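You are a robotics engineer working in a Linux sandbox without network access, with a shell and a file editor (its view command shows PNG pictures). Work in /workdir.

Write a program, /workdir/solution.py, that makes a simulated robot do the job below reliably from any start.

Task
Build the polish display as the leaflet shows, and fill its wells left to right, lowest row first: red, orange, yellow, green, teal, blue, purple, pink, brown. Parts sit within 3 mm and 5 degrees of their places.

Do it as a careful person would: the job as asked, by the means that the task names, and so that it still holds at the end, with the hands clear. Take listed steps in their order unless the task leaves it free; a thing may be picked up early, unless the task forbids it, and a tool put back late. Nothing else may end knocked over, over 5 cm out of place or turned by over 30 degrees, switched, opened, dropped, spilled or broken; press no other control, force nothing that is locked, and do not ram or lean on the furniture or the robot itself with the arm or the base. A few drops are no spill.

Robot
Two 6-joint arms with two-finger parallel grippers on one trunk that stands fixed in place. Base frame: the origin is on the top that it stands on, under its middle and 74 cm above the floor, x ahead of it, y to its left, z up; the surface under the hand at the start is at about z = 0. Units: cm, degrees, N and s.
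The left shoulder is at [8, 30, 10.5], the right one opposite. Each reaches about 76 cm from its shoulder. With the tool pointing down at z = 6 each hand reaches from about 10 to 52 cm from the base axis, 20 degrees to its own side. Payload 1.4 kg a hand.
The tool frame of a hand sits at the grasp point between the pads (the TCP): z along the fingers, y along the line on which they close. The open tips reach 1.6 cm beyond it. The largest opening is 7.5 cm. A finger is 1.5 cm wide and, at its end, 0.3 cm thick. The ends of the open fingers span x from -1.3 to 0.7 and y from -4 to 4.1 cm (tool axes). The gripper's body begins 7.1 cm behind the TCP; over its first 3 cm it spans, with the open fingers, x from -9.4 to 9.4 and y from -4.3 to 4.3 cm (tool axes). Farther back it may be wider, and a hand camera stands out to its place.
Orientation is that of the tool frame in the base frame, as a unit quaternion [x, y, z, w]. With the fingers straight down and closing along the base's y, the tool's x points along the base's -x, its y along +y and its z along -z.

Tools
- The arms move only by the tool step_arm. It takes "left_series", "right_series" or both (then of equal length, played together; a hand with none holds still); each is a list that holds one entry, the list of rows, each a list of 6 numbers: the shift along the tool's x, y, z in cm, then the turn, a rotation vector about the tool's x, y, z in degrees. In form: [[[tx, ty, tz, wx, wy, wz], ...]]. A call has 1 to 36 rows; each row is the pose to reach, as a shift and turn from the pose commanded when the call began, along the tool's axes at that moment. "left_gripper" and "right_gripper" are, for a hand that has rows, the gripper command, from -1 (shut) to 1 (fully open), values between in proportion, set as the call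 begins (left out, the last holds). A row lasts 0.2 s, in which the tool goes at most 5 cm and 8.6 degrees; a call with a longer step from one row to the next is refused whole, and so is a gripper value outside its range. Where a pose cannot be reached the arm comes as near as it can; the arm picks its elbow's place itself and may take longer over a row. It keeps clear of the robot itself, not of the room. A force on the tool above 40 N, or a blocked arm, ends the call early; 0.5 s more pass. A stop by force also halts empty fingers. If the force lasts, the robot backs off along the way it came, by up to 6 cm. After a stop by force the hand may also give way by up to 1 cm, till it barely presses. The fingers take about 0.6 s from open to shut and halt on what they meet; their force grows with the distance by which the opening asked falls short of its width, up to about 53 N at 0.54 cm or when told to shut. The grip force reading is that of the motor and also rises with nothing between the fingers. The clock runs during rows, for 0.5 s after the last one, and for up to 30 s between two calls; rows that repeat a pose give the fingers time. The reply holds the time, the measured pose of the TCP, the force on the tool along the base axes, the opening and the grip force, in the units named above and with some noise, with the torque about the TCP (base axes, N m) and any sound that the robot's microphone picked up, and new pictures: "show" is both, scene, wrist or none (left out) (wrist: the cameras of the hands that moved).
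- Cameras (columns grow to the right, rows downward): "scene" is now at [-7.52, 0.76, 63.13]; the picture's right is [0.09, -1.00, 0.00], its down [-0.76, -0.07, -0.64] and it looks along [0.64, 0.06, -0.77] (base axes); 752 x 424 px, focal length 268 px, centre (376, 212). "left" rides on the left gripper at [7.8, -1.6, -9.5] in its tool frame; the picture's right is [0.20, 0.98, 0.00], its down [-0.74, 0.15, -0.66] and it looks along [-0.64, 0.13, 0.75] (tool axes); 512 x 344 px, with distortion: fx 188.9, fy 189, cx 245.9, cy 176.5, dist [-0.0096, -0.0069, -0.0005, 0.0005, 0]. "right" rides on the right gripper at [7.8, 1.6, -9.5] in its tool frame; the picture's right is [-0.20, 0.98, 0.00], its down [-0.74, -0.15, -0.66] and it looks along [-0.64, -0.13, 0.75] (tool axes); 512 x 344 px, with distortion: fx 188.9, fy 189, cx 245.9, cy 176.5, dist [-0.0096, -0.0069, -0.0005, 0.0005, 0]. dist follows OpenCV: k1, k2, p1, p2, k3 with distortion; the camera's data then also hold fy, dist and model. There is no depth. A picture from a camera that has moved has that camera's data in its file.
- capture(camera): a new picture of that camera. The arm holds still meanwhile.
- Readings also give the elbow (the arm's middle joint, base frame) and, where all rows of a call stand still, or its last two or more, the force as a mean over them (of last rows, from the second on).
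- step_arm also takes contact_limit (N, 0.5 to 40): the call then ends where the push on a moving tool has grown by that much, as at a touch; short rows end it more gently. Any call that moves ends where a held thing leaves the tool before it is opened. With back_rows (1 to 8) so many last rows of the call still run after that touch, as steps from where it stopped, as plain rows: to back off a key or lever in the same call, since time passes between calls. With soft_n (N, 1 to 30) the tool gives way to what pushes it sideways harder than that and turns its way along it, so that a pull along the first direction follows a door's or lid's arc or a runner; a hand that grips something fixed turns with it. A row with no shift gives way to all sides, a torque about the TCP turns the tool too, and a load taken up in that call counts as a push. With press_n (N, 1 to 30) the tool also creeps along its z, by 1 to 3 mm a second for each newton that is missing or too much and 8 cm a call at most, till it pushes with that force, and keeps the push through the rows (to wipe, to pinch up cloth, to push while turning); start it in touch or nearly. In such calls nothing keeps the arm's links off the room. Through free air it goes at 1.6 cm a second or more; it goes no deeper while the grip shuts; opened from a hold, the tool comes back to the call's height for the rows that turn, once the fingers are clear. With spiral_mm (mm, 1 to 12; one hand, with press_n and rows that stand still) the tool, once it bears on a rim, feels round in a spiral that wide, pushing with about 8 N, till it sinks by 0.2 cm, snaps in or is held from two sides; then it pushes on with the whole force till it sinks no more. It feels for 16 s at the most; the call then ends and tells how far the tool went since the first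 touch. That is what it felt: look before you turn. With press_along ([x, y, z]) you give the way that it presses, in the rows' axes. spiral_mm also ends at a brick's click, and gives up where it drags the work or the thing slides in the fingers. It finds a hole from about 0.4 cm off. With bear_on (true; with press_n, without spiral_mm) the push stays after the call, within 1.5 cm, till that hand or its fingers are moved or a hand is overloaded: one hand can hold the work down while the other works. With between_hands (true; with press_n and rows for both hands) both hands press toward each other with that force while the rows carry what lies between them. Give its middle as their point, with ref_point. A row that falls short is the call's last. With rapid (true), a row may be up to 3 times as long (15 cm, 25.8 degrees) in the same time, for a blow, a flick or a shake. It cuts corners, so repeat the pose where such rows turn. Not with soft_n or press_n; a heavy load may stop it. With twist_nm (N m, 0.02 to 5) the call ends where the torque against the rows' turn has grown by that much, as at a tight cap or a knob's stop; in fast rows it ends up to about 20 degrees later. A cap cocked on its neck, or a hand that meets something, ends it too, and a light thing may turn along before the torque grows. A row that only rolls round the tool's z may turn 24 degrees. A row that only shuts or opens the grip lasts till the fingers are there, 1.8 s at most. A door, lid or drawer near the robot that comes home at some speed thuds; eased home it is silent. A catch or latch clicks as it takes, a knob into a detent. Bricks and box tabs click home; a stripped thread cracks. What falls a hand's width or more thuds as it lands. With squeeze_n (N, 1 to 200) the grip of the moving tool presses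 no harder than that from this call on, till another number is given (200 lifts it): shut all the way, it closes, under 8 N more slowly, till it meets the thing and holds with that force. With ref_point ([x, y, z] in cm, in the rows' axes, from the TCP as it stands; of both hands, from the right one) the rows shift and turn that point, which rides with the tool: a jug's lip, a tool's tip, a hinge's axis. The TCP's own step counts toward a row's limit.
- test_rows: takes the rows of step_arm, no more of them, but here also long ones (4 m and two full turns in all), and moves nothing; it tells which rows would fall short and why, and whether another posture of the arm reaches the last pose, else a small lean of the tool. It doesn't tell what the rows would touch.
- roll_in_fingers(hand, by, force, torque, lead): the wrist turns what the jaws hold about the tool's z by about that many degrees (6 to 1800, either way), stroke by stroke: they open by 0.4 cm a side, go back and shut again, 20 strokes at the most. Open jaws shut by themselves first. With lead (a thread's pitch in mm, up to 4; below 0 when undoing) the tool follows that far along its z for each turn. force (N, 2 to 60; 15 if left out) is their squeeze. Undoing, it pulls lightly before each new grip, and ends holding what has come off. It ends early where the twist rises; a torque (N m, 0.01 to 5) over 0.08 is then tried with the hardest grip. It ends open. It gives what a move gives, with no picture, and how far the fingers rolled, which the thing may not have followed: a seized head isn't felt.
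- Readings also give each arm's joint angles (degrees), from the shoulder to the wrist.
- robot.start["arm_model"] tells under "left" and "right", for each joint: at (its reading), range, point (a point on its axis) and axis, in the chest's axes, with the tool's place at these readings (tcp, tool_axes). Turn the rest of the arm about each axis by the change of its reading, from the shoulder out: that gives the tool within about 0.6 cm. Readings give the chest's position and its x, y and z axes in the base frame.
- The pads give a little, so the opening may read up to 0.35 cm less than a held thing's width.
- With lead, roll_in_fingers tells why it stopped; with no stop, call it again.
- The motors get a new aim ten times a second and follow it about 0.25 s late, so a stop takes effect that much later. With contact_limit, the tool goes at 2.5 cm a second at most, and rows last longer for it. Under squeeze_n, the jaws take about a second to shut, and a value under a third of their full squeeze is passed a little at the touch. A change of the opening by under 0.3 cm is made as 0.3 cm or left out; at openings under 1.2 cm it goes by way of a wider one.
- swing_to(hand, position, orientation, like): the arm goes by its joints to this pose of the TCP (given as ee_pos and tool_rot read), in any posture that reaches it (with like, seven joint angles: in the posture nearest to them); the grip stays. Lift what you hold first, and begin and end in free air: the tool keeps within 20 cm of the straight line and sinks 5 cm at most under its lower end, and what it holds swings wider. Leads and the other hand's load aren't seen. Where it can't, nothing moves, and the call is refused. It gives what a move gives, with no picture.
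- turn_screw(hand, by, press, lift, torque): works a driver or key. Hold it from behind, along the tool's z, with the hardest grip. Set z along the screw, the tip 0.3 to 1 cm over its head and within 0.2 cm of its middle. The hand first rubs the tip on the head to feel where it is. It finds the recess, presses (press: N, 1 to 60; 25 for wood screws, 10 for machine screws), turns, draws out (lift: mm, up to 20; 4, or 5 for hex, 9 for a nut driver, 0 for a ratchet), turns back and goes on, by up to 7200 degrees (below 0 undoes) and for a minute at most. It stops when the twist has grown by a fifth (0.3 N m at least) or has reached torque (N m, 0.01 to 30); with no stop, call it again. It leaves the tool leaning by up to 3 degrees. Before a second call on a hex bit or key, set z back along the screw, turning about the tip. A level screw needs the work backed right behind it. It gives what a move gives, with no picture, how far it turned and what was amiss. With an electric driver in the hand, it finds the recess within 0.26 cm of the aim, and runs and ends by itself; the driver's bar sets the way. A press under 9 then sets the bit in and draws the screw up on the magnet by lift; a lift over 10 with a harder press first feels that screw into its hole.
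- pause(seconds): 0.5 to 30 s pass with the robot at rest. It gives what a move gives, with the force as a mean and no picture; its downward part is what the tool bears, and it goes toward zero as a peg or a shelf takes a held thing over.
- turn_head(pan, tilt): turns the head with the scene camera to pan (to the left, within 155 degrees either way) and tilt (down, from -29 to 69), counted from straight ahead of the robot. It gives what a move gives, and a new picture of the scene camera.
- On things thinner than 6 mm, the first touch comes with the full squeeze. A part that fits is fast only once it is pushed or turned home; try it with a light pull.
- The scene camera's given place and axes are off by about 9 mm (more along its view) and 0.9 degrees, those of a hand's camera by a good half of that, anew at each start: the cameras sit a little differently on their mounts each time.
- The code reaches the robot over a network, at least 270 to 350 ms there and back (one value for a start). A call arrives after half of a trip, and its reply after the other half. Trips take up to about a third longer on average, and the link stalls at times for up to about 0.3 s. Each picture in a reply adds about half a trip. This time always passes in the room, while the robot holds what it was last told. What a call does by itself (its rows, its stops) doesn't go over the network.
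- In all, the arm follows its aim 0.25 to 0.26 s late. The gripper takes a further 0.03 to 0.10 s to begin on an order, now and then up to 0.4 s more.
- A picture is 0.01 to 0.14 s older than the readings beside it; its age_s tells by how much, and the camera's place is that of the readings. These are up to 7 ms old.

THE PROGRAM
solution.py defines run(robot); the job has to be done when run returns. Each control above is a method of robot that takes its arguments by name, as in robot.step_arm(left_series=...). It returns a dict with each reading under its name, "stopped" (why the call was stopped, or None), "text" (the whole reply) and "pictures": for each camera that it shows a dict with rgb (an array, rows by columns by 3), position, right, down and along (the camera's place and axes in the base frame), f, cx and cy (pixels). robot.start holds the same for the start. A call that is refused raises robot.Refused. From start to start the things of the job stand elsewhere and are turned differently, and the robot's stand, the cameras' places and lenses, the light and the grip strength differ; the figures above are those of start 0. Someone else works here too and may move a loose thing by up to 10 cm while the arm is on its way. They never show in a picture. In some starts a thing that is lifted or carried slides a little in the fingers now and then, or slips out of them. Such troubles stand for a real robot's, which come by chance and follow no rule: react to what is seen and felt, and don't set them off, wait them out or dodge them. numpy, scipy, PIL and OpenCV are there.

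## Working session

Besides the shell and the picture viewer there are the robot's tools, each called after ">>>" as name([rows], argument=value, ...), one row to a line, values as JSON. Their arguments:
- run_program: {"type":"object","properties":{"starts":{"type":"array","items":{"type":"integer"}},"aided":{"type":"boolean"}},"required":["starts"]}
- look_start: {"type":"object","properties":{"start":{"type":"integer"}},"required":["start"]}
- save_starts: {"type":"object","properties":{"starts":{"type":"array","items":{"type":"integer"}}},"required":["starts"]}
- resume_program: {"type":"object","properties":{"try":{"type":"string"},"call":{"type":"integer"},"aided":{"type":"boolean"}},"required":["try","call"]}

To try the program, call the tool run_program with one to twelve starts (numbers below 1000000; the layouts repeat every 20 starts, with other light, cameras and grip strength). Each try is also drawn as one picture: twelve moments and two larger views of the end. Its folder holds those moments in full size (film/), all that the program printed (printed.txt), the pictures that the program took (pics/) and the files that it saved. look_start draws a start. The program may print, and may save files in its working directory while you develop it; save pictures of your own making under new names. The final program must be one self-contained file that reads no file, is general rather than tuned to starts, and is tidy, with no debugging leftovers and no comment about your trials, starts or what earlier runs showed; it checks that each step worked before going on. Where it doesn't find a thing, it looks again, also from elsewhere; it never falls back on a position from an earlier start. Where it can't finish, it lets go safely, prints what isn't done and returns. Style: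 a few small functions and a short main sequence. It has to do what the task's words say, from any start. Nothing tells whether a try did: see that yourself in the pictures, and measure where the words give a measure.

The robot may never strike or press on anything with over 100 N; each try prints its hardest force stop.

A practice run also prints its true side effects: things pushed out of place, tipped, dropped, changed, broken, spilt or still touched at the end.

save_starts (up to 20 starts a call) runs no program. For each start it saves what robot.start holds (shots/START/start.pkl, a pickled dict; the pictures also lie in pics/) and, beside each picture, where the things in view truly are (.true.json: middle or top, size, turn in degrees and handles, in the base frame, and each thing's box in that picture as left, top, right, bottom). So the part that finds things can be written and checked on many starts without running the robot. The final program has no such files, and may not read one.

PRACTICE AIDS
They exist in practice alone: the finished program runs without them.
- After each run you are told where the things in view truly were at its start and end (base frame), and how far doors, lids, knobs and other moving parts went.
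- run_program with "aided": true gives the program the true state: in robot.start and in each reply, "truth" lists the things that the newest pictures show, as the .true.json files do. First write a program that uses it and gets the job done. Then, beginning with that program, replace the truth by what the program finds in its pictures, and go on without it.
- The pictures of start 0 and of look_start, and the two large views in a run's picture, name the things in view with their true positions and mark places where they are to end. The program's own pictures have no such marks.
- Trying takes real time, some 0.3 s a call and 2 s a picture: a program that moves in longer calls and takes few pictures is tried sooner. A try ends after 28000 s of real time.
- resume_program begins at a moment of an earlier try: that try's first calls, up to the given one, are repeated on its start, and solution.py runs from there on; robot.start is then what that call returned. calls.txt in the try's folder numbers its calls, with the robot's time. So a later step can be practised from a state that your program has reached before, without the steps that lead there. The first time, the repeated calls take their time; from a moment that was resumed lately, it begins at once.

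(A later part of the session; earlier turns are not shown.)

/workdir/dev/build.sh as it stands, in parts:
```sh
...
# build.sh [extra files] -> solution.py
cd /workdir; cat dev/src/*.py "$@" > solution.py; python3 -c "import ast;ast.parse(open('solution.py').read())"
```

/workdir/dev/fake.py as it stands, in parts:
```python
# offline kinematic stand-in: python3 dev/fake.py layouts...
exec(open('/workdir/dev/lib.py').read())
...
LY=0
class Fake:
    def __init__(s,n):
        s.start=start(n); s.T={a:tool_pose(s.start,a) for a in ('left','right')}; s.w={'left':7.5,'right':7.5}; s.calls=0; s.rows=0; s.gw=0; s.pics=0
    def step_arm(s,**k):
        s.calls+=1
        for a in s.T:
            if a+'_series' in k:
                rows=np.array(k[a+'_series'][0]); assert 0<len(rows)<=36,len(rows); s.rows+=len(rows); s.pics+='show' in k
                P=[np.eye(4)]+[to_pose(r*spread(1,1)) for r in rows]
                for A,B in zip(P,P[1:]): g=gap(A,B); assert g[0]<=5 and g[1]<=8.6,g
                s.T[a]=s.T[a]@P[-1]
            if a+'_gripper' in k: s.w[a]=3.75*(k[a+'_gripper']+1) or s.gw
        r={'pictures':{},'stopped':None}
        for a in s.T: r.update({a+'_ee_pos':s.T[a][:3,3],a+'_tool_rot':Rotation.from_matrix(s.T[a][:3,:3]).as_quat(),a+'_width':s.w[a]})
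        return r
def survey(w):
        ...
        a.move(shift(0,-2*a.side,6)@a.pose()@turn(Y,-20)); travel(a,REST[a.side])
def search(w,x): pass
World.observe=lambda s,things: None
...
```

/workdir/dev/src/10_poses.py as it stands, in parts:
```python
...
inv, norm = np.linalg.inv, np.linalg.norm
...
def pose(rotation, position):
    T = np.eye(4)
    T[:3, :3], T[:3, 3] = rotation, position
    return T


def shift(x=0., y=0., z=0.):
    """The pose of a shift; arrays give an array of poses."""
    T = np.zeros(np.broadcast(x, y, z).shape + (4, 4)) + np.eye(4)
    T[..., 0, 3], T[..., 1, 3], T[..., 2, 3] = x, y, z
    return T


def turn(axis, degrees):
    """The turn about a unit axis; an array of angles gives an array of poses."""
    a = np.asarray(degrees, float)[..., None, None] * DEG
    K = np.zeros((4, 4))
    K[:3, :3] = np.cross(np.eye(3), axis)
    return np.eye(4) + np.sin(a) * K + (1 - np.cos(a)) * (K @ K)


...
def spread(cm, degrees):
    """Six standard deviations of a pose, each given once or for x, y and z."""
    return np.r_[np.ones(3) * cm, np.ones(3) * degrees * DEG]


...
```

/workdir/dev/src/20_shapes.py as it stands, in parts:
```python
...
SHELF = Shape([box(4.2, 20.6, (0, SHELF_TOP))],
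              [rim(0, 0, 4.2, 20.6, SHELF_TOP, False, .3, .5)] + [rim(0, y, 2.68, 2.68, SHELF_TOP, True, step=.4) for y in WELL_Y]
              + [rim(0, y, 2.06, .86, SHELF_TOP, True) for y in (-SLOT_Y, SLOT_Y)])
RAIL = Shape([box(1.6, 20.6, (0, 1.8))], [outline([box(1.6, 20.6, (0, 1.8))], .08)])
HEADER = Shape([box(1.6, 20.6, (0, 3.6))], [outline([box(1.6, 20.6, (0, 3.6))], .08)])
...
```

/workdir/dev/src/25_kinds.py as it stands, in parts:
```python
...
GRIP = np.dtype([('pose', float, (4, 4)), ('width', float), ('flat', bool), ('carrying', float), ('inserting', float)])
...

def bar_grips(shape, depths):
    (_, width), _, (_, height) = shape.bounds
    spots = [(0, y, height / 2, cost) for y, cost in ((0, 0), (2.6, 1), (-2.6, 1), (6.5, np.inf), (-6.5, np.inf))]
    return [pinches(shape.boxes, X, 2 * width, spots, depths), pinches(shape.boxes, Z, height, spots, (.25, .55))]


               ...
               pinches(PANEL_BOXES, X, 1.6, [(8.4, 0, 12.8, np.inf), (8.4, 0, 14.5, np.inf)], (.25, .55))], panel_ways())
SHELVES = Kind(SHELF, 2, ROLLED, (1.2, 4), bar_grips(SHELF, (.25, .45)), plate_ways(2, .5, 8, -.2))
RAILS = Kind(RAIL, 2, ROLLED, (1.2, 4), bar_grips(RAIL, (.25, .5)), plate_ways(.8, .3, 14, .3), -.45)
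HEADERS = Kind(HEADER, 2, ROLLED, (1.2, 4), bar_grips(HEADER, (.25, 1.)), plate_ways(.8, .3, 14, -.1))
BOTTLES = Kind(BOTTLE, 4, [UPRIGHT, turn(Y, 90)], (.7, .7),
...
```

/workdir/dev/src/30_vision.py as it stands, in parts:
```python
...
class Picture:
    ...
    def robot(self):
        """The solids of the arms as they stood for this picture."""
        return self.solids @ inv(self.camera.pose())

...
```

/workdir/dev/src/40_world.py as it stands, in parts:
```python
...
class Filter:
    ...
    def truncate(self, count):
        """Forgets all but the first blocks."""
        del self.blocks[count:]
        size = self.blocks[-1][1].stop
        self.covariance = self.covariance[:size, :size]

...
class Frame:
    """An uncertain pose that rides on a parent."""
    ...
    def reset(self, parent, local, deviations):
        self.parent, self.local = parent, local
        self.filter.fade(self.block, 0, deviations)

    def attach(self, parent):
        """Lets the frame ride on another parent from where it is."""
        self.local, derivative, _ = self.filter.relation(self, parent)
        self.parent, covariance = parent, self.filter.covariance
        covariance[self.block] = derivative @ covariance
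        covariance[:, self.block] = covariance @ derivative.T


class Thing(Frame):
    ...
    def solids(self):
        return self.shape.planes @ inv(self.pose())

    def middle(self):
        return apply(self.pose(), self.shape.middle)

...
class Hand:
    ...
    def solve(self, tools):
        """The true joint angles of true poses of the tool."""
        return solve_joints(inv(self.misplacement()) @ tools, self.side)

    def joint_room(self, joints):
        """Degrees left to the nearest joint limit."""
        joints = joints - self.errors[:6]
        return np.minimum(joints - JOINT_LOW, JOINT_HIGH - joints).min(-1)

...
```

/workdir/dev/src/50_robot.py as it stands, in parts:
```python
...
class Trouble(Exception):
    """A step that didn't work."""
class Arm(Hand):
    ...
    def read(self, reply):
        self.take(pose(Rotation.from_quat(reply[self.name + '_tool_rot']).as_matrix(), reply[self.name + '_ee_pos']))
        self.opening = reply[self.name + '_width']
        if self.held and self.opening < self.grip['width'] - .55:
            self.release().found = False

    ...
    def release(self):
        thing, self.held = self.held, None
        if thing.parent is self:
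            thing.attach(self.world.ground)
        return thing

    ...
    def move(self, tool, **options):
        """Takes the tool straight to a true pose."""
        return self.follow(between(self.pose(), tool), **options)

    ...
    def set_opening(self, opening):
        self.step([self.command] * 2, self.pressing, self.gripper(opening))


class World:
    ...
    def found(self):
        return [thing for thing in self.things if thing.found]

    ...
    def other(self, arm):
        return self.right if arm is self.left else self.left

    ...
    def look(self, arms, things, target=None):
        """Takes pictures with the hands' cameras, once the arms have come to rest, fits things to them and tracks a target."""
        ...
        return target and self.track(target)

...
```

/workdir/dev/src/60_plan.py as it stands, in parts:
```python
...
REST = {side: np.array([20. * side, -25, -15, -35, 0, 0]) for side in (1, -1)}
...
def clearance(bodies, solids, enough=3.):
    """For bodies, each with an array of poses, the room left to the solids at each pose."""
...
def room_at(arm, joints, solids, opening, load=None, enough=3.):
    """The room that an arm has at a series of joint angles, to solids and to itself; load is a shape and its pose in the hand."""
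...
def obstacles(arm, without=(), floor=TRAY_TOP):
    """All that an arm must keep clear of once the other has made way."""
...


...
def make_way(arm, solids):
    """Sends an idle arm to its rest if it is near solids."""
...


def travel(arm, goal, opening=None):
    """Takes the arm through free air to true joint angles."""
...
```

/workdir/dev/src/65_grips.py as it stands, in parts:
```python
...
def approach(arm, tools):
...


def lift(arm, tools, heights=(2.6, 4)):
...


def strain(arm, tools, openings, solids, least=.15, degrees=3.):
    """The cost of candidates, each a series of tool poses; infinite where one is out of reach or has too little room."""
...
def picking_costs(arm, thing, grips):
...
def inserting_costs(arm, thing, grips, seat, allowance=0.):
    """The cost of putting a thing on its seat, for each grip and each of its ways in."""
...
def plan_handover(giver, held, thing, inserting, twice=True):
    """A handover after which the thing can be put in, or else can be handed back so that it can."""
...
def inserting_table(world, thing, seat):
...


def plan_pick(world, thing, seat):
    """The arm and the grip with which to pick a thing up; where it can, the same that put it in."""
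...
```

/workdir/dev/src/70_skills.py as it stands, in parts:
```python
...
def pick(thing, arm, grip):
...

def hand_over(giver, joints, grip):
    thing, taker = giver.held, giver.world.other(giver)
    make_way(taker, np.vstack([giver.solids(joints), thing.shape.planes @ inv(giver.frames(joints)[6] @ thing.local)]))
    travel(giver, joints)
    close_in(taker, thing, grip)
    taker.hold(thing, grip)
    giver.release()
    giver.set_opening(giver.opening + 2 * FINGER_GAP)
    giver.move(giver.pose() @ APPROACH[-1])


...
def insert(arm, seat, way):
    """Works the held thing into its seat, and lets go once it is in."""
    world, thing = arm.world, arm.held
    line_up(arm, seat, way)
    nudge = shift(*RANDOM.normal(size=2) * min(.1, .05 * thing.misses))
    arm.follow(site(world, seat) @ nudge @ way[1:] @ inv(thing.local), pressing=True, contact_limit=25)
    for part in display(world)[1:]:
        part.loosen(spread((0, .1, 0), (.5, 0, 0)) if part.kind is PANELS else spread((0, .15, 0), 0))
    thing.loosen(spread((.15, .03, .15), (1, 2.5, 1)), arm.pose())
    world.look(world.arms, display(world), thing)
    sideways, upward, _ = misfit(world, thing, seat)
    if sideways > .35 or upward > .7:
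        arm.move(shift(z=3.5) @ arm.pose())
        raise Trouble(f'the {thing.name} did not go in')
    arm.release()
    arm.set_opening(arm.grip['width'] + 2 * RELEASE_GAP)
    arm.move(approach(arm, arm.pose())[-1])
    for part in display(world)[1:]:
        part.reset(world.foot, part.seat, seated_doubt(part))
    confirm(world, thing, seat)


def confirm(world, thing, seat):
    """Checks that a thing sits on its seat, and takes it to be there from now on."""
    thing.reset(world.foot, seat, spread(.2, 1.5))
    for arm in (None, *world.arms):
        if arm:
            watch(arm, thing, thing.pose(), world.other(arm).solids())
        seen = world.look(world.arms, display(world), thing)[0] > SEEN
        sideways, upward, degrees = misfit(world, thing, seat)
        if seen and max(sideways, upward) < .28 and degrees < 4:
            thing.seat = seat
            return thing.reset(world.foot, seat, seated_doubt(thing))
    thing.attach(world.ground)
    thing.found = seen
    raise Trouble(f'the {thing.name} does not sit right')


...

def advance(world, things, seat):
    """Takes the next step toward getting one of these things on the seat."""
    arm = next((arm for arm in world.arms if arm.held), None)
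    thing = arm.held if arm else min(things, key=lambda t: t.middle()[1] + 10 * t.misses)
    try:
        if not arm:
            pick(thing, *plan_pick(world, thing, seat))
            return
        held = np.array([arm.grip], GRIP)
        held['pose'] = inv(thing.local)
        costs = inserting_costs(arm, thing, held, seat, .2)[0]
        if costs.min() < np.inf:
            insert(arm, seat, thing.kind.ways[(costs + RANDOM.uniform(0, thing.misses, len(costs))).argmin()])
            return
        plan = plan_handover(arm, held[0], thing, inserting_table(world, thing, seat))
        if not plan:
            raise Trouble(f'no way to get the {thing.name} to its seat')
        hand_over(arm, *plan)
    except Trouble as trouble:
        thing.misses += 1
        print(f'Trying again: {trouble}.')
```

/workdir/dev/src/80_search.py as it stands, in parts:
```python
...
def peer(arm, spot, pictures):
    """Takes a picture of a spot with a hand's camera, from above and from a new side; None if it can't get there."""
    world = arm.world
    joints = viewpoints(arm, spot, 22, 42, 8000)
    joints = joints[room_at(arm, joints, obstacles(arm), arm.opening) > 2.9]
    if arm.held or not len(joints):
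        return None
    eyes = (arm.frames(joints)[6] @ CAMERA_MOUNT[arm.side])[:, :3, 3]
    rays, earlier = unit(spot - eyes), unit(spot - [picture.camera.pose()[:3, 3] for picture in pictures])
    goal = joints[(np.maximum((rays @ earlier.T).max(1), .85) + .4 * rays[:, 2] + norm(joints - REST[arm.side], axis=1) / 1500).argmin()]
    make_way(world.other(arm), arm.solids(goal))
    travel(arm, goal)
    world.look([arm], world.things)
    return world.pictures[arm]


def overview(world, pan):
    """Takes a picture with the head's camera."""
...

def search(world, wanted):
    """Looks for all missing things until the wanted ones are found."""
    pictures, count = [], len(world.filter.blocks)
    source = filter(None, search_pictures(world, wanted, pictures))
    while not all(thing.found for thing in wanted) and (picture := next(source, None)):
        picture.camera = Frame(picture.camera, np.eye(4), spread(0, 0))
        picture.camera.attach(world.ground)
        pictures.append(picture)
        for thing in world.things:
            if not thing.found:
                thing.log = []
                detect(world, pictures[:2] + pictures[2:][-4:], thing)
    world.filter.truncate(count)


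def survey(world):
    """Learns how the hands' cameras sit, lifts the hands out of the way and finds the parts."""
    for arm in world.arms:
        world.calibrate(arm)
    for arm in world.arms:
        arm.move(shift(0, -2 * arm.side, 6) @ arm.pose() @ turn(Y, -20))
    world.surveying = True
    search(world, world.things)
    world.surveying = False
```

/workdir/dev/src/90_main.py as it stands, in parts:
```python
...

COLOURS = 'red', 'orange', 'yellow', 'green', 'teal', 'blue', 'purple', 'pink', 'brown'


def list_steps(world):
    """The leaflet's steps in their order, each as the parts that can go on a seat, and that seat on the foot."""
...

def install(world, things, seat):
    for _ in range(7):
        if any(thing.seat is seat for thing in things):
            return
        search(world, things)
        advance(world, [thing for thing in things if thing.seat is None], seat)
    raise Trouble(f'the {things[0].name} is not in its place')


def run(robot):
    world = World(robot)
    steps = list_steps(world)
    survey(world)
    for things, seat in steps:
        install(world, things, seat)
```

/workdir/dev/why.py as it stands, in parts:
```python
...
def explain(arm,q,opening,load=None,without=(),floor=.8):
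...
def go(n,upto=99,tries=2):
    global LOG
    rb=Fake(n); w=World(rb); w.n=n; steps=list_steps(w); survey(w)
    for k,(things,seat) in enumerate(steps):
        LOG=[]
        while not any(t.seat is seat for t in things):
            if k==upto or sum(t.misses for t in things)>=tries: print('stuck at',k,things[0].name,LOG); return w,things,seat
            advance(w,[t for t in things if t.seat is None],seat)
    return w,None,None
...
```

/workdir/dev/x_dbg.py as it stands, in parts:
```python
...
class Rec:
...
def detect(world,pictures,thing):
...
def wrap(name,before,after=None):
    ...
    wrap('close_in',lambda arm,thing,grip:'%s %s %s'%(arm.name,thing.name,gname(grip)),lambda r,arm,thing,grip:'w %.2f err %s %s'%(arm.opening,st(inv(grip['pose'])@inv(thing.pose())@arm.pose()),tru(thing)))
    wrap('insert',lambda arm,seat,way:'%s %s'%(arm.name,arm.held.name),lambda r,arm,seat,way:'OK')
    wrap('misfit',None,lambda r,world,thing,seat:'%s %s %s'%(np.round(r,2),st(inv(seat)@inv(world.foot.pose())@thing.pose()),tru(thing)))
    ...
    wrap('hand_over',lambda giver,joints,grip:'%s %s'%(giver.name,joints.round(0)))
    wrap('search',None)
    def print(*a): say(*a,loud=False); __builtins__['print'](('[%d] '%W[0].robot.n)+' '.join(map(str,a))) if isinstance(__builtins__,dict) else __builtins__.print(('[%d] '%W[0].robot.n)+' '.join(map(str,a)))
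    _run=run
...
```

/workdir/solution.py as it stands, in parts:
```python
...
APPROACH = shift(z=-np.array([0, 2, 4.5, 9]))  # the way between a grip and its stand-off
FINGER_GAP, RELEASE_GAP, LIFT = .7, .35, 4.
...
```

```bash
cd /workdir && cat > dev/t34.py <<'E'
import sys
A=sys.argv[1:]; sys.argv=sys.argv[:1]
exec(open('/workdir/dev/why.py').read())
for n in map(int,A):
    RANDOM=np.random.default_rng(0)
    w,things,seat=go(n,tries=1)
    if not things: print(n,'ok'); continue
    th=[t for t in things if t.seat is None][0]; print(n,'foot',w.foot.middle(),'thing',th.middle(),th.pose()[:3,2])
    for arm in w.arms:
        g=th.kind.grips; pc=picking_costs(arm,th,g); ic=inserting_costs(arm,th,g,seat).min(1)
        print(arm.name,'pick',np.isfinite(pc).sum(),'insert',np.isfinite(ic).sum(),[('%.1f'%x['width'],x['pose'][:3,3].round(1),x['pose'][:3,2].round(2)) for x in g[np.argsort(ic)[:min(3,np.isfinite(ic).sum())]]])
        if not np.isfinite(pc).any():
            way=approach(arm,th.pose()@g['pose']); q=arm.solve(way); ok=arm.joint_room(q).min(1)>3; print(' reachable',ok.sum(),'grasp only',(arm.joint_room(q[:,0])>3).sum())
            R=np.array([room_at(arm,q[ok,k],obstacles(arm,floor=.1),g['width'][ok]+1.4) for k in range(5)]).T if ok.any() else np.zeros((0,5))
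            for i in np.argsort(-R.min(1))[:4] if ok.any() else []: print('  ',R[i],explain(arm,q[ok][i,R[i].argmin()],g['width'][ok][i]+1.4,floor=.1))
E
python3 dev/t34.py 10 1 17 9 18 2>&1 | cut -c1-260
```

```text
Trying again: no grip fits the header.
stuck at 15 header []
10 foot [37.9 22.7  0.9] thing [36.61 52.9   2.65] [0. 0. 1.]
left pick 33 insert 0 []
right pick 0 insert 0 []
 reachable 0 grasp only 0
Trying again: no grip fits the header.
stuck at 15 header []
1 foot [37.9 15.2  0.9] thing [36.6  43.6   2.65] [0. 0. 1.]
left pick 35 insert 0 []
right pick 0 insert 0 []
 reachable 8 grasp only 8
   [-2.55 -2.55 -2.55 -2.55 -2.55] (array([  71.,   86.,  -63., -113.,  -11.,  -90.]), [(-2.55, 'palm', 'table'), (-2.35, 'f-', 'table'), (-1.0, 'fore', 'table')])
   [-2.55 -2.55 -2.55 -2.55 -2.55] (array([  71.,   87.,  -66., -111.,  -11.,  -90.]), [(-2.55, 'palm', 'table'), (-2.35, 'f-', 'table'), (-1.0, 'fore', 'table')])
   [-2.55 -2.55 -2.55 -2.55 -2.56] (array([  81.,   69.,  -25., -133.,  -36.,  -90.]), [(-2.55, 'palm', 'table'), (-2.35, 'f-', 'table'), (-1.82, 'cam', 'other')])
   [-2.55 -2.55 -2.55 -2.55 -2.83] (array([  81.,   68.,  -24., -134.,  -36.,  -90.]), [(-2.55, 'palm', 'table'), (-2.35, 'f-', 'table'), (-2.11, 'cam', 'other')])
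Trying again: no grip fits the header.
stuck at 15 header []
17 foot [38.2 16.   0.9] thing [36.4  44.1   2.65] [0. 0. 1.]
left pick 35 insert 0 []
right pick 0 insert 0 []
 reachable 5 grasp only 5
   [-2.55 -2.55 -2.55 -2.55 -2.55] (array([  72.,   88.,  -67., -111.,  -12.,  -90.]), [(-2.55, 'palm', 'table'), (-2.35, 'f-', 'table'), (-1.39, 'wrist', 'foot1')])
   [-2.55 -2.55 -2.55 -2.55 -2.55] (array([  72.,   90.,  -71., -109.,  -12.,  -90.]), [(-2.55, 'palm', 'table'), (-2.35, 'f-', 'table'), (-1.22, 'wrist', 'foot1')])
   [-2.55 -2.55 -2.55 -2.95 -2.95] (array([  76.,   72.,  -32., -130.,   -1.,   90.]), [(-2.95, 'cam', 'foot1'), (-2.55, 'palm', 'table'), (-2.42, 'cam', 'side panel3')])
   [-2.55 -2.55 -2.55 -2.84 -2.95] (array([  68.,   67.,  -20., -136.,   22.,   90.]), [(-2.95, 'cam', 'foot1'), (-2.55, 'palm', 'table'), (-2.35, 'f+', 'table')])
Trying again: no grip fits the header.
stuck at 15 header []
9 foot [37.5 15.7  0.9] thing [34.45 42.71  2.65] [0. 0. 1.]
left pick 34 insert 0 []
right pick 0 insert 0 []
 reachable 28 grasp only 28
   [-2.55 -2.55 -2.55 -2.55 -2.55] (array([  70.,   90.,  -71., -108.,  -21.,  -90.]), [(-2.55, 'palm', 'table'), (-2.35, 'f-', 'table'), (-2.1, 'wrist', 'foot1')])
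   [-2.55 -2.55 -2.55 -2.55 -2.55] (array([  73.,   85.,  -61., -114.,  -24.,  -90.]), [(-2.55, 'palm', 'table'), (-2.35, 'f-', 'table'), (-1.01, 'fore', 'table')])
   [-2.55 -2.55 -2.55 -2.55 -2.55] (array([  73.,   86.,  -63., -113.,  -24.,  -90.]), [(-2.55, 'palm', 'table'), (-2.35, 'f-', 'table'), (-1.0, 'fore', 'table')])
   [-2.55 -2.55 -2.55 -2.95 -2.95] (array([  69.,   72.,  -33., -129.,   10.,   90.]), [(-2.95, 'cam', 'foot1'), (-2.55, 'palm', 'table'), (-2.35, 'f+', 'table')])
Trying again: no grip fits the red bottle.
stuck at 6 red bottle []
18 foot [36.8 10.7  0.9] thing [ 55.9 -14.    1.3] [-0.21  0.98  0.  ]
left pick 0 insert 156 [('2.6', array([-0. ,  0.3,  3.4]), array([ 0.  , -0.26, -0.97])), ('2.6', array([-0.3,  0. ,  3.4]), array([ 0.26,  0.  , -0.97])), ('2.6', array([0.3, 0. , 3.4]), array([-0.26,  0.  , -0.97]))]
 reachable 202 grasp only 229
   [-1.08 -0.34  0.21  0.92  0.76] (array([-54.,  67., -48., -78.,  45., -60.]), [(-1.08, 'palm', 'table'), (-0.7, 'f-', 'table'), (-0.59, 'fore', 'other')])
   [-1.26 -0.53  0.03  0.94  0.79] (array([-53.,  69., -49., -78.,  45., -61.]), [(-1.26, 'palm', 'table'), (-0.88, 'f-', 'table'), (-0.54, 'fore', 'other')])
   [-1.15 -0.15 -0.55 -1.39 -1.48] (array([-44.,  32.,  -1., -91.,   1., -54.]), [(-1.48, 'cam', 'side panel2'), (-0.83, 'cam', 'shelf4'), (-0.35, 'wrist', 'shelf4')])
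   [-0.9  -0.1  -0.85 -1.52 -1.3 ] (array([-44.,  37.,  -7., -90.,   1., -54.]), [(-1.52, 'cam', 'side panel2'), (-0.1, 'wrist', 'shelf4'), (0.19, 'wrist', 'side panel2')])
right pick 0 insert 68 [('2.6', array([-0. ,  0.6,  3.3]), array([ 0.  , -0.5 , -0.87])), ('2.6', array([-0.6,  0. ,  3.3]), array([ 0.5 ,  0.  , -0.87])), ('2.6', array([0.6, 0. , 3.3]), array([-0.5 ,  0.  , -0.87]))]
 reachable 124 grasp only 155
   [-0.18 -0.17  0.09  2.05  3.  ] (array([ 15.,  39., -23., -38.,  -1., -93.]), [(-0.18, 'f-', 'table'), (-0.14, 'f+', 'leaflet0'), (-0.03, 'f-', 'leaflet0')])
   [-0.19 -0.19  0.09  2.05  3.  ] (array([ 26.,  39., -28., -33.,  -5.,  77.]), [(-0.19, 'f-', 'leaflet0'), (0.72, 'f+', 'leaflet0'), (0.94, 'f-', 'red bottle8')])
   [-0.3  -0.13 -0.    1.53  3.  ] (array([ 10.,  41., -23., -40.,  16., -88.]), [(-0.3, 'f-', 'table'), (-0.16, 'f+', 'red bottle8'), (-0.14, 'f+', 'leaflet0')])
   [-0.3  -0.2  -0.    1.53  3.  ] (array([ 20.,  38., -23., -40.,  12.,  82.]), [(-0.3, 'f+', 'table'), (-0.13, 'f-', 'leaflet0'), (0.02, 'f+', 'leaflet0')])
```

```bash
cd /workdir && python3 - <<'E'
def sub(p,*pairs):
    p='dev/src/'+p; s=open(p).read()
    for a,b in pairs:
        assert a in s,(p,a); s=s.replace(a,b)
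    open(p,'w').write(s)
sub('25_kinds.py',('''def bar_grips(shape, depths):
    (_, width), _, (_, height) = shape.bounds
    spots = [(0, y, height / 2, cost) for y, cost in ((0, 0), (2.6, 1), (-2.6, 1), (6.5, np.inf), (-6.5, np.inf))]
''','''def bar_grips(shape, depths, costs):
    """Grips across and over a bar; costs are those of inserting it from places along it."""
    (_, width), _, (_, height) = shape.bounds
    spots = [(0, y, height / 2, cost) for place, cost in costs.items() for y in {place, -place}]
'''),("bar_grips(SHELF, (.25, .45))","bar_grips(SHELF, (.25, .45), {0: 0, 2.6: 1, 6.5: np.inf})"),
("bar_grips(RAIL, (.25, .5))","bar_grips(RAIL, (.25, .5), {0: 0, 2.6: 1, 6.5: np.inf})"),
("bar_grips(HEADER, (.25, 1.))","bar_grips(HEADER, (.25, 1.), {0: 0, 2.6: .5, 5: 1.5, 7.5: 3})"))
E
cat > dev/t35.py <<'E'
import sys
A=sys.argv[1:]; sys.argv=sys.argv[:1]
exec(open('/workdir/dev/why.py').read())
def gname(g): G=g['pose']; return '%s%.1f/%d@(%.1f,%.1f,%.1f)'%('' if g['flat'] else 'c',g['width'],round(np.degrees(np.arccos(np.clip(-G[2,2],-1,1)))),*G[:3,3])
K=int(A[0])
for n in range(20):
    rb=Fake(n); w=World(rb); w.n=n; steps=list_steps(w); survey(w)
    for things,seat in steps[:K]:
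        t=[t for t in things if t.seat is None][0]; t.seat=seat; t.reset(w.foot,seat,spread(0,0))
    things,seat=steps[K]; th=[t for t in things if t.seat is None][0]; out=[]
    for arm in w.arms:
        g=th.kind.grips; ic=inserting_costs(arm,th,g,seat).min(1); out.append('%s %d %s'%(arm.name,np.isfinite(ic).sum(),['%s %.1f'%(gname(g[i]),ic[i]) for i in np.argsort(ic)[:min(4,np.isfinite(ic).sum()):2]]))
    print(n,w.foot.middle()[:2],'%.0f'%np.degrees(np.arctan2(w.foot.pose()[1,0],w.foot.pose()[0,0])),*out)
E
python3 dev/t35.py 15
```

```text
0 [34.3  9. ] 0 left 6 ['1.6/60@(-0.0,0.5,2.1) 4.3', '1.6/60@(-0.0,1.1,2.4) 4.7'] right 40 ['1.6/60@(0.0,-0.5,2.1) 3.2', '1.6/60@(0.0,-1.1,2.5) 3.3']
1 [37.9 15.2] 5 left 0 [] right 16 ['1.6/75@(0.0,-5.5,1.9) 6.0', '1.6/75@(-0.0,6.3,2.1) 6.1']
2 [38.4  5.7] 2 left 26 ['1.6/60@(-0.0,0.5,2.1) 4.4', '1.6/60@(-0.0,3.1,2.1) 4.8'] right 40 ['1.6/60@(-0.0,1.1,2.4) 3.8', '1.6/60@(-0.0,0.5,2.1) 4.4']
3 [38.8 16.1] -6 left 0 [] right 36 ['1.6/60@(-0.0,3.1,2.1) 3.8', '1.6/60@(-0.0,3.7,2.4) 3.8']
missing brown bottle
4 [37.6  4.8] -2 left 14 ['1.6/60@(-0.0,0.5,2.1) 4.2', '1.6/60@(-0.0,1.1,2.4) 4.5'] right 34 ['1.6/60@(-0.0,0.5,2.1) 3.4', '1.6/60@(-0.0,1.1,2.4) 3.5']
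5 [35.3  1.4] 2 left 58 ['1.6/45@(-0.0,0.4,2.2) 3.4', '1.6/60@(-0.0,0.5,2.1) 3.8'] right 48 ['1.6/60@(-0.0,0.5,2.1) 3.9', '1.6/60@(-0.0,1.1,2.4) 4.2']
missing brown bottle
6 [31.2 10. ] 1 left 8 ['1.6/60@(0.0,-0.5,2.1) 4.2', '1.6/45@(-0.0,0.4,2.2) 4.4'] right 46 ['1.6/60@(0.0,-0.5,2.1) 3.1', '1.6/60@(0.0,-1.1,2.5) 3.2']
7 [35.5 14.3] 0 left 0 [] right 32 ['1.6/60@(-0.0,0.5,2.1) 3.3', '1.6/60@(-0.0,1.1,2.4) 3.4']
8 [32.5 12.2] 0 left 2 ['1.6/60@(-0.0,0.5,2.1) 5.8'] right 40 ['1.6/60@(0.0,-0.5,2.1) 3.1', '1.6/60@(0.0,-1.1,2.5) 3.2']
9 [37.5 15.7] 0 left 0 [] right 28 ['1.6/60@(-0.0,5.5,2.1) 5.1', '1.6/60@(-0.0,6.1,2.4) 5.2']
10 [37.9 22.7] 10 left 0 [] right 16 ['1.6/90@(-0.0,5.5,1.8) 6.9', '1.6/90@(-0.0,6.3,1.8) 6.9']
11 [36.6 14.2] 2 left 0 [] right 28 ['1.6/60@(-0.0,3.1,2.1) 4.2', '1.6/60@(-0.0,3.7,2.4) 4.4']
12 [31.1  8.1] 1 left 24 ['1.6/45@(-0.0,0.4,2.2) 3.7', '1.6/45@(-0.0,0.9,2.7) 4.3'] right 48 ['1.6/45@(-0.0,0.9,2.7) 3.1', '1.6/60@(0.0,-0.5,2.1) 3.2']
13 [37.4 13.4] -6 left 0 [] right 34 ['1.6/60@(0.0,-0.5,2.1) 3.1', '1.6/60@(0.0,-1.1,2.5) 3.2']
14 [36.  12.4] 3 left 2 ['1.6/60@(-0.0,0.5,2.1) 5.3'] right 32 ['1.6/60@(-0.0,0.5,2.1) 3.7', '1.6/60@(-0.0,1.1,2.4) 4.0']
15 [34.6  4. ] -1 left 36 ['1.6/60@(-0.0,0.5,2.1) 4.0', '1.6/60@(-0.0,1.1,2.4) 4.3'] right 52 ['1.6/45@(-0.0,0.4,2.2) 3.2', '1.6/60@(0.0,-0.5,2.1) 3.4']
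16 [34.9  8.1] 1 left 12 ['1.6/60@(-0.0,1.1,2.4) 4.3', '1.6/60@(-0.0,0.5,2.1) 4.9'] right 34 ['1.6/60@(-0.0,0.5,2.1) 3.3', '1.6/60@(0.0,-1.1,2.5) 3.4']
17 [38.2 16. ] 3 left 0 [] right 18 ['1.6/75@(0.0,-5.5,1.9) 5.9', '1.6/75@(-0.0,6.3,2.1) 6.0']
18 [36.8 10.7] -1 left 0 [] right 32 ['1.6/60@(-0.0,0.5,2.1) 3.3', '1.6/60@(0.0,-1.1,2.5) 3.4']
19 [38.  12.4] -10 left 0 [] right 38 ['1.6/60@(0.0,-0.5,2.1) 3.0', '1.6/60@(0.0,-1.1,2.5) 3.1']
```

```bash
cd /workdir && python3 - <<'E'
s=open('dev/src/70_skills.py').read()
def rep(a,b):
    global s
    assert a in s,a; s=s.replace(a,b)
a=s.index("def advance")
s=s[:a]+'''def advance(world, thing, seat):
    """Takes the next step toward getting a thing on its seat."""
    arm = thing.parent
    if arm not in world.arms:
        return pick(thing, *plan_pick(world, thing, seat))
    held = np.array([arm.grip], GRIP)
    held['pose'] = inv(thing.local)
    costs = inserting_costs(arm, thing, held, seat, .2)[0]
    if costs.min() < np.inf:
        return insert(arm, seat, thing.kind.ways[(costs + RANDOM.uniform(0, thing.misses, len(costs))).argmin()])
    plan = plan_handover(arm, held[0], thing, inserting_table(world, thing, seat))
    if plan:
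        return hand_over(arm, *plan)
    put_down(arm)
    raise Trouble(f'that grip cannot bring the {thing.name} to its seat')


'''
rep('''def hand_over(''','''def let_go(arm, gap):
    arm.release()
    arm.set_opening(arm.grip['width'] + 2 * gap)
    arm.move(approach(arm, arm.pose())[-1])


def put_down(arm, n=3000):
    """Lays the held thing on a free spot in front of the foot."""
    world, thing = arm.world, arm.held
    spots = world.foot.pose() @ shift(*RANDOM.uniform((-25, -8, 0), (-12, 8, 0), (n, 3)).T) @ turn(Z, RANDOM.uniform(0, 360, n))
    places = spots @ np.array(thing.kind.rests)[RANDOM.integers(len(thing.kind.rests), size=n)]
    tools = places[clearance([(thing.shape, places)], obstacles(arm, floor=-9)) > 1] @ inv(thing.local)
    cost = strain(arm, np.concatenate([approach(arm, tools), lift(arm, tools)], 1), arm.opening + 2 * FINGER_GAP, obstacles(arm, floor=0), 0)
    if not np.isfinite(cost).any():
        raise Trouble(f'no room to put the {thing.name} down')
    travel(world.other(arm), REST[-arm.side])
    travel(arm, arm.solve(lift(arm, tools[cost.argmin()])[-1]))
    arm.move(shift(z=-.3) @ tools[cost.argmin()], contact_limit=10)
    let_go(arm, FINGER_GAP)


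def hand_over(''')
rep('''    giver.release()
    giver.set_opening(giver.opening + 2 * FINGER_GAP)
    giver.move(giver.pose() @ APPROACH[-1])
''','''    let_go(giver, FINGER_GAP)
''')
rep('''    arm.release()
    arm.set_opening(arm.grip['width'] + 2 * RELEASE_GAP)
    arm.move(approach(arm, arm.pose())[-1])
    for part''','''    let_go(arm, RELEASE_GAP)
    for part''')
rep("def let_go(arm, gap):\n    arm.release()\n    arm.set_opening(arm.grip['width'] + 2 * gap)","def let_go(arm, room):\n    arm.release()\n    arm.set_opening(arm.grip['width'] + 2 * room)")
rep('''    thing.reset(world.foot, seat, spread(.2, 1.5))
    for arm in (None''','''    thing.seat = None
    thing.reset(world.foot, seat, spread(.2, 1.5))
    for arm in (None''')
open('dev/src/70_skills.py','w').write(s)

s=open('dev/src/80_search.py').read()
rep('''def search(world, wanted):
    """Looks for all missing things until the wanted ones are found."""''','''def search(world, wanted, enough=any):
    """Looks for all missing things until any, or all, of the wanted ones are found."""''')
rep("while not all(thing.found","while not enough(thing.found")
rep("search(world, world.things)","search(world, world.things, all)")
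rep('''    while not enough(thing.found for thing in wanted) and (picture := next(source, None)):
        picture.camera = Frame(picture.camera, np.eye(4), spread(0, 0))
        picture.camera.attach(world.ground)
        pictures.append(picture)
        for thing in world.things:
            if not thing.found:
                thing.log = []
                detect(world, pictures[:2] + pictures[2:][-4:], thing)
    world.filter.truncate(count)
''','''    while not enough(thing.found for thing in wanted) and (picture := next(source, None)):
        picture.camera = Frame(picture.camera, np.eye(4), spread(0, 0))
        picture.camera.attach(world.ground)
        pictures.append(picture)
        for thing in world.things:
            if not thing.found:
                thing.log = []
                detect(world, pictures[:2] + pictures[2:][-4:], thing)
    world.filter.truncate(count)
''')
rep('''    make_way(world.other(arm), arm.solids(goal))
    travel(arm, goal)
    world.look([arm], world.things)
''','''    try:
        make_way(world.other(arm), arm.solids(goal))
        travel(arm, goal)
    except Trouble:
        return None
    world.look([arm], world.things)
''')
s=s.rstrip()+'\n\n\n'
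open('dev/src/80_search.py','w').write(s)

s=open('dev/src/90_main.py').read()
a=s.index("def install")
s=s[:a]+'''def install(world, things, seat):
    """Gets one of these things on the seat, and tries again after each trouble."""
    troubles = 0
    while not any(thing.seat is seat for thing in things):
        loose = [thing for thing in things if thing.seat is None]
        thing = loose[0]
        try:
            search(world, loose)
            thing = min(loose, key=lambda t: (not t.found, t.parent not in world.arms, t.middle()[1] + 10 * t.misses))
            if not thing.found:
                raise Trouble(f'the {thing.name} is nowhere to be seen')
            advance(world, thing, seat)
        except (Trouble, world.robot.Refused) as trouble:
            thing.misses, troubles = thing.misses + 1, troubles + 1
            if troubles == TRIES:
                raise Trouble(trouble)
            print(f'Trying again: {trouble}.')


def clear_hands(world):
    for arm in world.arms:
        if arm.held:
            put_down(arm)
    for arm in world.arms:
        travel(arm, REST[arm.side])


def run(robot):
    world = World(robot)
    steps = list_steps(world)
    try:
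        survey(world)
        for things, seat in steps:
            install(world, things, seat)
    except (Trouble, robot.Refused) as trouble:
        print(f'Giving up: {trouble}.')
    try:
        clear_hands(world)
    except (Trouble, robot.Refused) as trouble:
        print(f'The hands are not parked: {trouble}.')
    missing = [thing.name for thing in world.things if thing.kind.loose and thing.seat is None]
    print('Not in place: ' + ', '.join(missing) + '.' if missing else 'The display is built and filled.')
'''
s=s.replace("'pink', 'brown'\n","'pink', 'brown'\nTRIES = 6\n")
open('dev/src/90_main.py','w').write(s)
s=open('dev/x_dbg.py').read()
s=s.replace("    wrap('search',None)\n","    wrap('confirm',None,lambda r,*a:'OK'); wrap('put_down',lambda arm:arm.name)\n").replace("wrap('insert',lambda arm,seat,way:'%s %s'%(arm.name,arm.held.name),lambda r,arm,seat,way:'OK')","wrap('insert',lambda arm,seat,way:'%s %s'%(arm.name,arm.held.name))")
open('dev/x_dbg.py','w').write(s)
s=open('dev/fake.py').read()
s=s.replace("def search(w,x): pass","def search(w,x,e=any): pass").replace("class Fake:\n","class Fake:\n    Refused=KeyboardInterrupt\n"); open('dev/fake.py','w').write(s)
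s=open('dev/why.py').read()
s=s.replace("            advance(w,[t for t in things if t.seat is None],seat)","            t=min([t for t in things if t.seat is None],key=lambda t:(t.parent not in w.arms,t.middle()[1]))\n            try: advance(w,t,seat)\n            except Trouble as e: t.misses+=1; print(e)"); open('dev/why.py','w').write(s)
E
python3 dev/fake.py 0; dev/build.sh dev/x_dbg.py
```

```text
0 17s 370 calls 188 pics sid:L0.8/45@0 sid:L0.8/45@0 she:R4.2/15@0 she:R4.2/30@1 she:L4.2/15@0 rai:L1.6/0@0 red:Rc1.4/30@0 ora:R2.6/15@-0 yel:R2.6/30@-1 gre:Rc1.4/45@-0 tea:L2.6/15@0 blu:R2.6/15@0 pur:R2.6/60@0>Lc1.4/45@-0 pin:L2.6/45@1 bro:L2.6/45@0 hea:L1.6/15@0>R1.6/75@-6
```

>>> run_program(starts=[0,1], aided=true)

```text
start 0: the program ran to its end; ended at 1077 s after 332 calls; force stops 0; side effects: none; picture: runs/024_start0/film.png
truly, at the start (base frame, cm): marble display foot middle [34.3, 9.0, 0.9], turned -90.0 degrees; stepped side panel middle [30.6, 47.5, 11.0], turned -94.0 degrees; stepped side panel middle [30.3, 42.1, 11.0], turned -94.0 degrees; white display shelf middle [29.3, 27.0, 1.6], turned -4.0 degrees; square red gel bottle middle [37.3, -24.2, 4.0], turned -90.0 degrees; square orange gel bottle middle [30.6, -31.0, 4.0], turned -173.0 degrees; square yellow gel bottle middle [49.8, -25.0, 4.0], turned 151.0 degrees; white display shelf middle [37.3, -10.0, 1.6], turned 0.0 degrees; square green gel bottle middle [39.4, -30.3, 4.0], turned -123.0 degrees; square teal gel bottle middle [16.5, -13.1, 3.2], turned -173.0 degrees; square blue gel bottle middle [42.5, -24.2, 4.0], turned -90.0 degrees; white display shelf middle [39.1, -17.8, 1.6], turned 2.0 degrees; square purple gel bottle middle [53.3, -38.4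, 1.3], turned -118.0 degrees; square pink gel bottle middle [32.1, -24.2, 4.0], turned -90.0 degrees; square brown gel bottle middle [24.7, -20.2, 4.0], turned 47.0 degrees; gold front rail middle [29.7, 32.5, 1.7], turned -4.0 degrees
truly, at the end (base frame, cm): marble display foot middle [34.3, 9.0, 0.9], turned -90.0 degrees; stepped side panel middle [34.3, 0.2, 10.6], turned -90.0 degrees; stepped side panel middle [34.3, 17.8, 10.6], turned -90.0 degrees; white display shelf middle [39.4, 9.0, 11.8], turned -90.0 degrees; square red gel bottle middle [29.2, 17.4, 6.9], turned 3.0 degrees; square orange gel bottle middle [30.6, -31.0, 4.0], turned -173.0 degrees; square yellow gel bottle middle [49.8, -25.0, 4.0], turned 151.0 degrees; white display shelf middle [34.4, 9.0, 8.3], turned 90.0 degrees; square green gel bottle middle [39.4, -30.3, 4.0], turned -123.0 degrees; square teal gel bottle middle [16.5, -13.1, 3.2], turned -173.0 degrees; square blue gel bottle middle [42.5, -24.2, 4.0], turned -90.0 degrees; white display shelf middle [29.4, 9.0, 4.8], turned 90.0 degrees; square purple gel bottle middle [53.3, -38.4, 1.3], turned -118.0 degrees; square pink gel bottle middle [32.1, -24.2, 4.0], turned -90.0 degrees; square brown gel bottle middle [24.7, -20.2, 4.0], turned 47.0 degrees; gold front rail middle [25.9, 9.0, 3.5], turned -90.0 degrees
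[206] Trying again: the red bottle did not go in.
[218] Trying again: the red bottle did not go in.
[235] Trying again: the red bottle does not sit right.
[270] Trying again: the red bottle is nowhere to be seen.
[301] Trying again: the red bottle is nowhere to be seen.
[330] Giving up: the red bottle is nowhere to be seen.
[332] Not in place: red bottle, orange bottle, yellow bottle, green bottle, teal bottle, blue bottle, purple bottle, pink bottle, brown bottle, header.
[332] seated 6 misses 6 clock 1077.0 real 476

start 1: the program ran to its end; ended at 475 s after 155 calls; force stops 0; side effects: none; picture: runs/024_start1/film.png
truly, at the start (base frame, cm): marble display foot middle [37.9, 15.2, 0.9], turned -85.0 degrees; stepped side panel middle [36.7, 54.0, 11.0], turned -90.0 degrees; stepped side panel middle [36.6, 48.6, 11.0], turned -90.0 degrees; white display shelf middle [36.5, 33.4, 1.6], turned 0.0 degrees; square red gel bottle middle [55.1, -26.2, 1.3], turned 85.0 degrees; square orange gel bottle middle [32.1, -25.4, 4.0], turned -90.0 degrees; square yellow gel bottle middle [47.7, -19.2, 4.0], turned -90.0 degrees; white display shelf middle [36.4, -2.0, 1.6], turned 173.0 degrees; square green gel bottle middle [47.9, -32.3, 1.3], turned -159.0 degrees; square teal gel bottle middle [19.5, -11.0, 3.2], turned 6.0 degrees; square blue gel bottle middle [42.5, -19.2, 4.0], turned -90.0 degrees; white display shelf middle [37.3, -12.2, 1.6], turned 0.0 degrees; square purple gel bottle middle [37.3, -25.4, 4.0], turned -90.0 degrees; square pink gel bottle middle [32.1, -19.2, 4.0], turned -90.0 degrees; square brown gel bottle middle [14.3, -15.8, 3.2], turned -112.0 degrees; gold front rail middle [36.5, 39.0, 1.7],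 turned 0.0 degrees
truly, at the end (base frame, cm): marble display foot middle [37.9, 14.4, 0.9], turned -88.0 degrees; stepped side panel middle [19.6, 5.4, 10.1], turned -172.0 degrees; stepped side panel middle [42.2, 45.0, 11.0], turned -98.0 degrees; white display shelf middle [40.0, 30.0, 1.6], turned -8.0 degrees; square red gel bottle middle [55.1, -26.2, 1.3], turned 85.0 degrees; square orange gel bottle middle [32.1, -25.4, 4.0], turned -90.0 degrees; square yellow gel bottle middle [47.7, -19.2, 4.0], turned -90.0 degrees; white display shelf middle [36.4, -2.0, 1.6], turned 173.0 degrees; square green gel bottle middle [47.9, -32.3, 1.3], turned -159.0 degrees; square teal gel bottle middle [19.5, -11.0, 3.2], turned 6.0 degrees; square blue gel bottle middle [42.5, -19.2, 4.0], turned -90.0 degrees; white display shelf middle [37.3, -12.2, 1.6], turned 0.0 degrees; square purple gel bottle middle [37.3, -25.4, 4.0], turned -90.0 degrees; square pink gel bottle middle [32.1, -19.2, 4.0], turned -90.0 degrees; square brown gel bottle middle [14.3, -15.8, 3.2], turned -112.0 degrees; gold front rail middle [40.8, 35.5, 1.7], turned -8.0 degrees
[21] Trying again: the side panel is not where it was.
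[46] Trying again: the side panel did not go in.
[57] Trying again: the side panel did not go in.
[96] Trying again: the side panel did not go in.
[104] Trying again: the side panel did not go in.
[146] Giving up: the side panel did not go in.
[155] Not in place: side panel, side panel, shelf, shelf, shelf, rail, red bottle, orange bottle, yellow bottle, green bottle, teal bottle, blue bottle, purple bottle, pink bottle, brown bottle, header.
[155] seated 0 misses 6 clock 474.9 real 230
```

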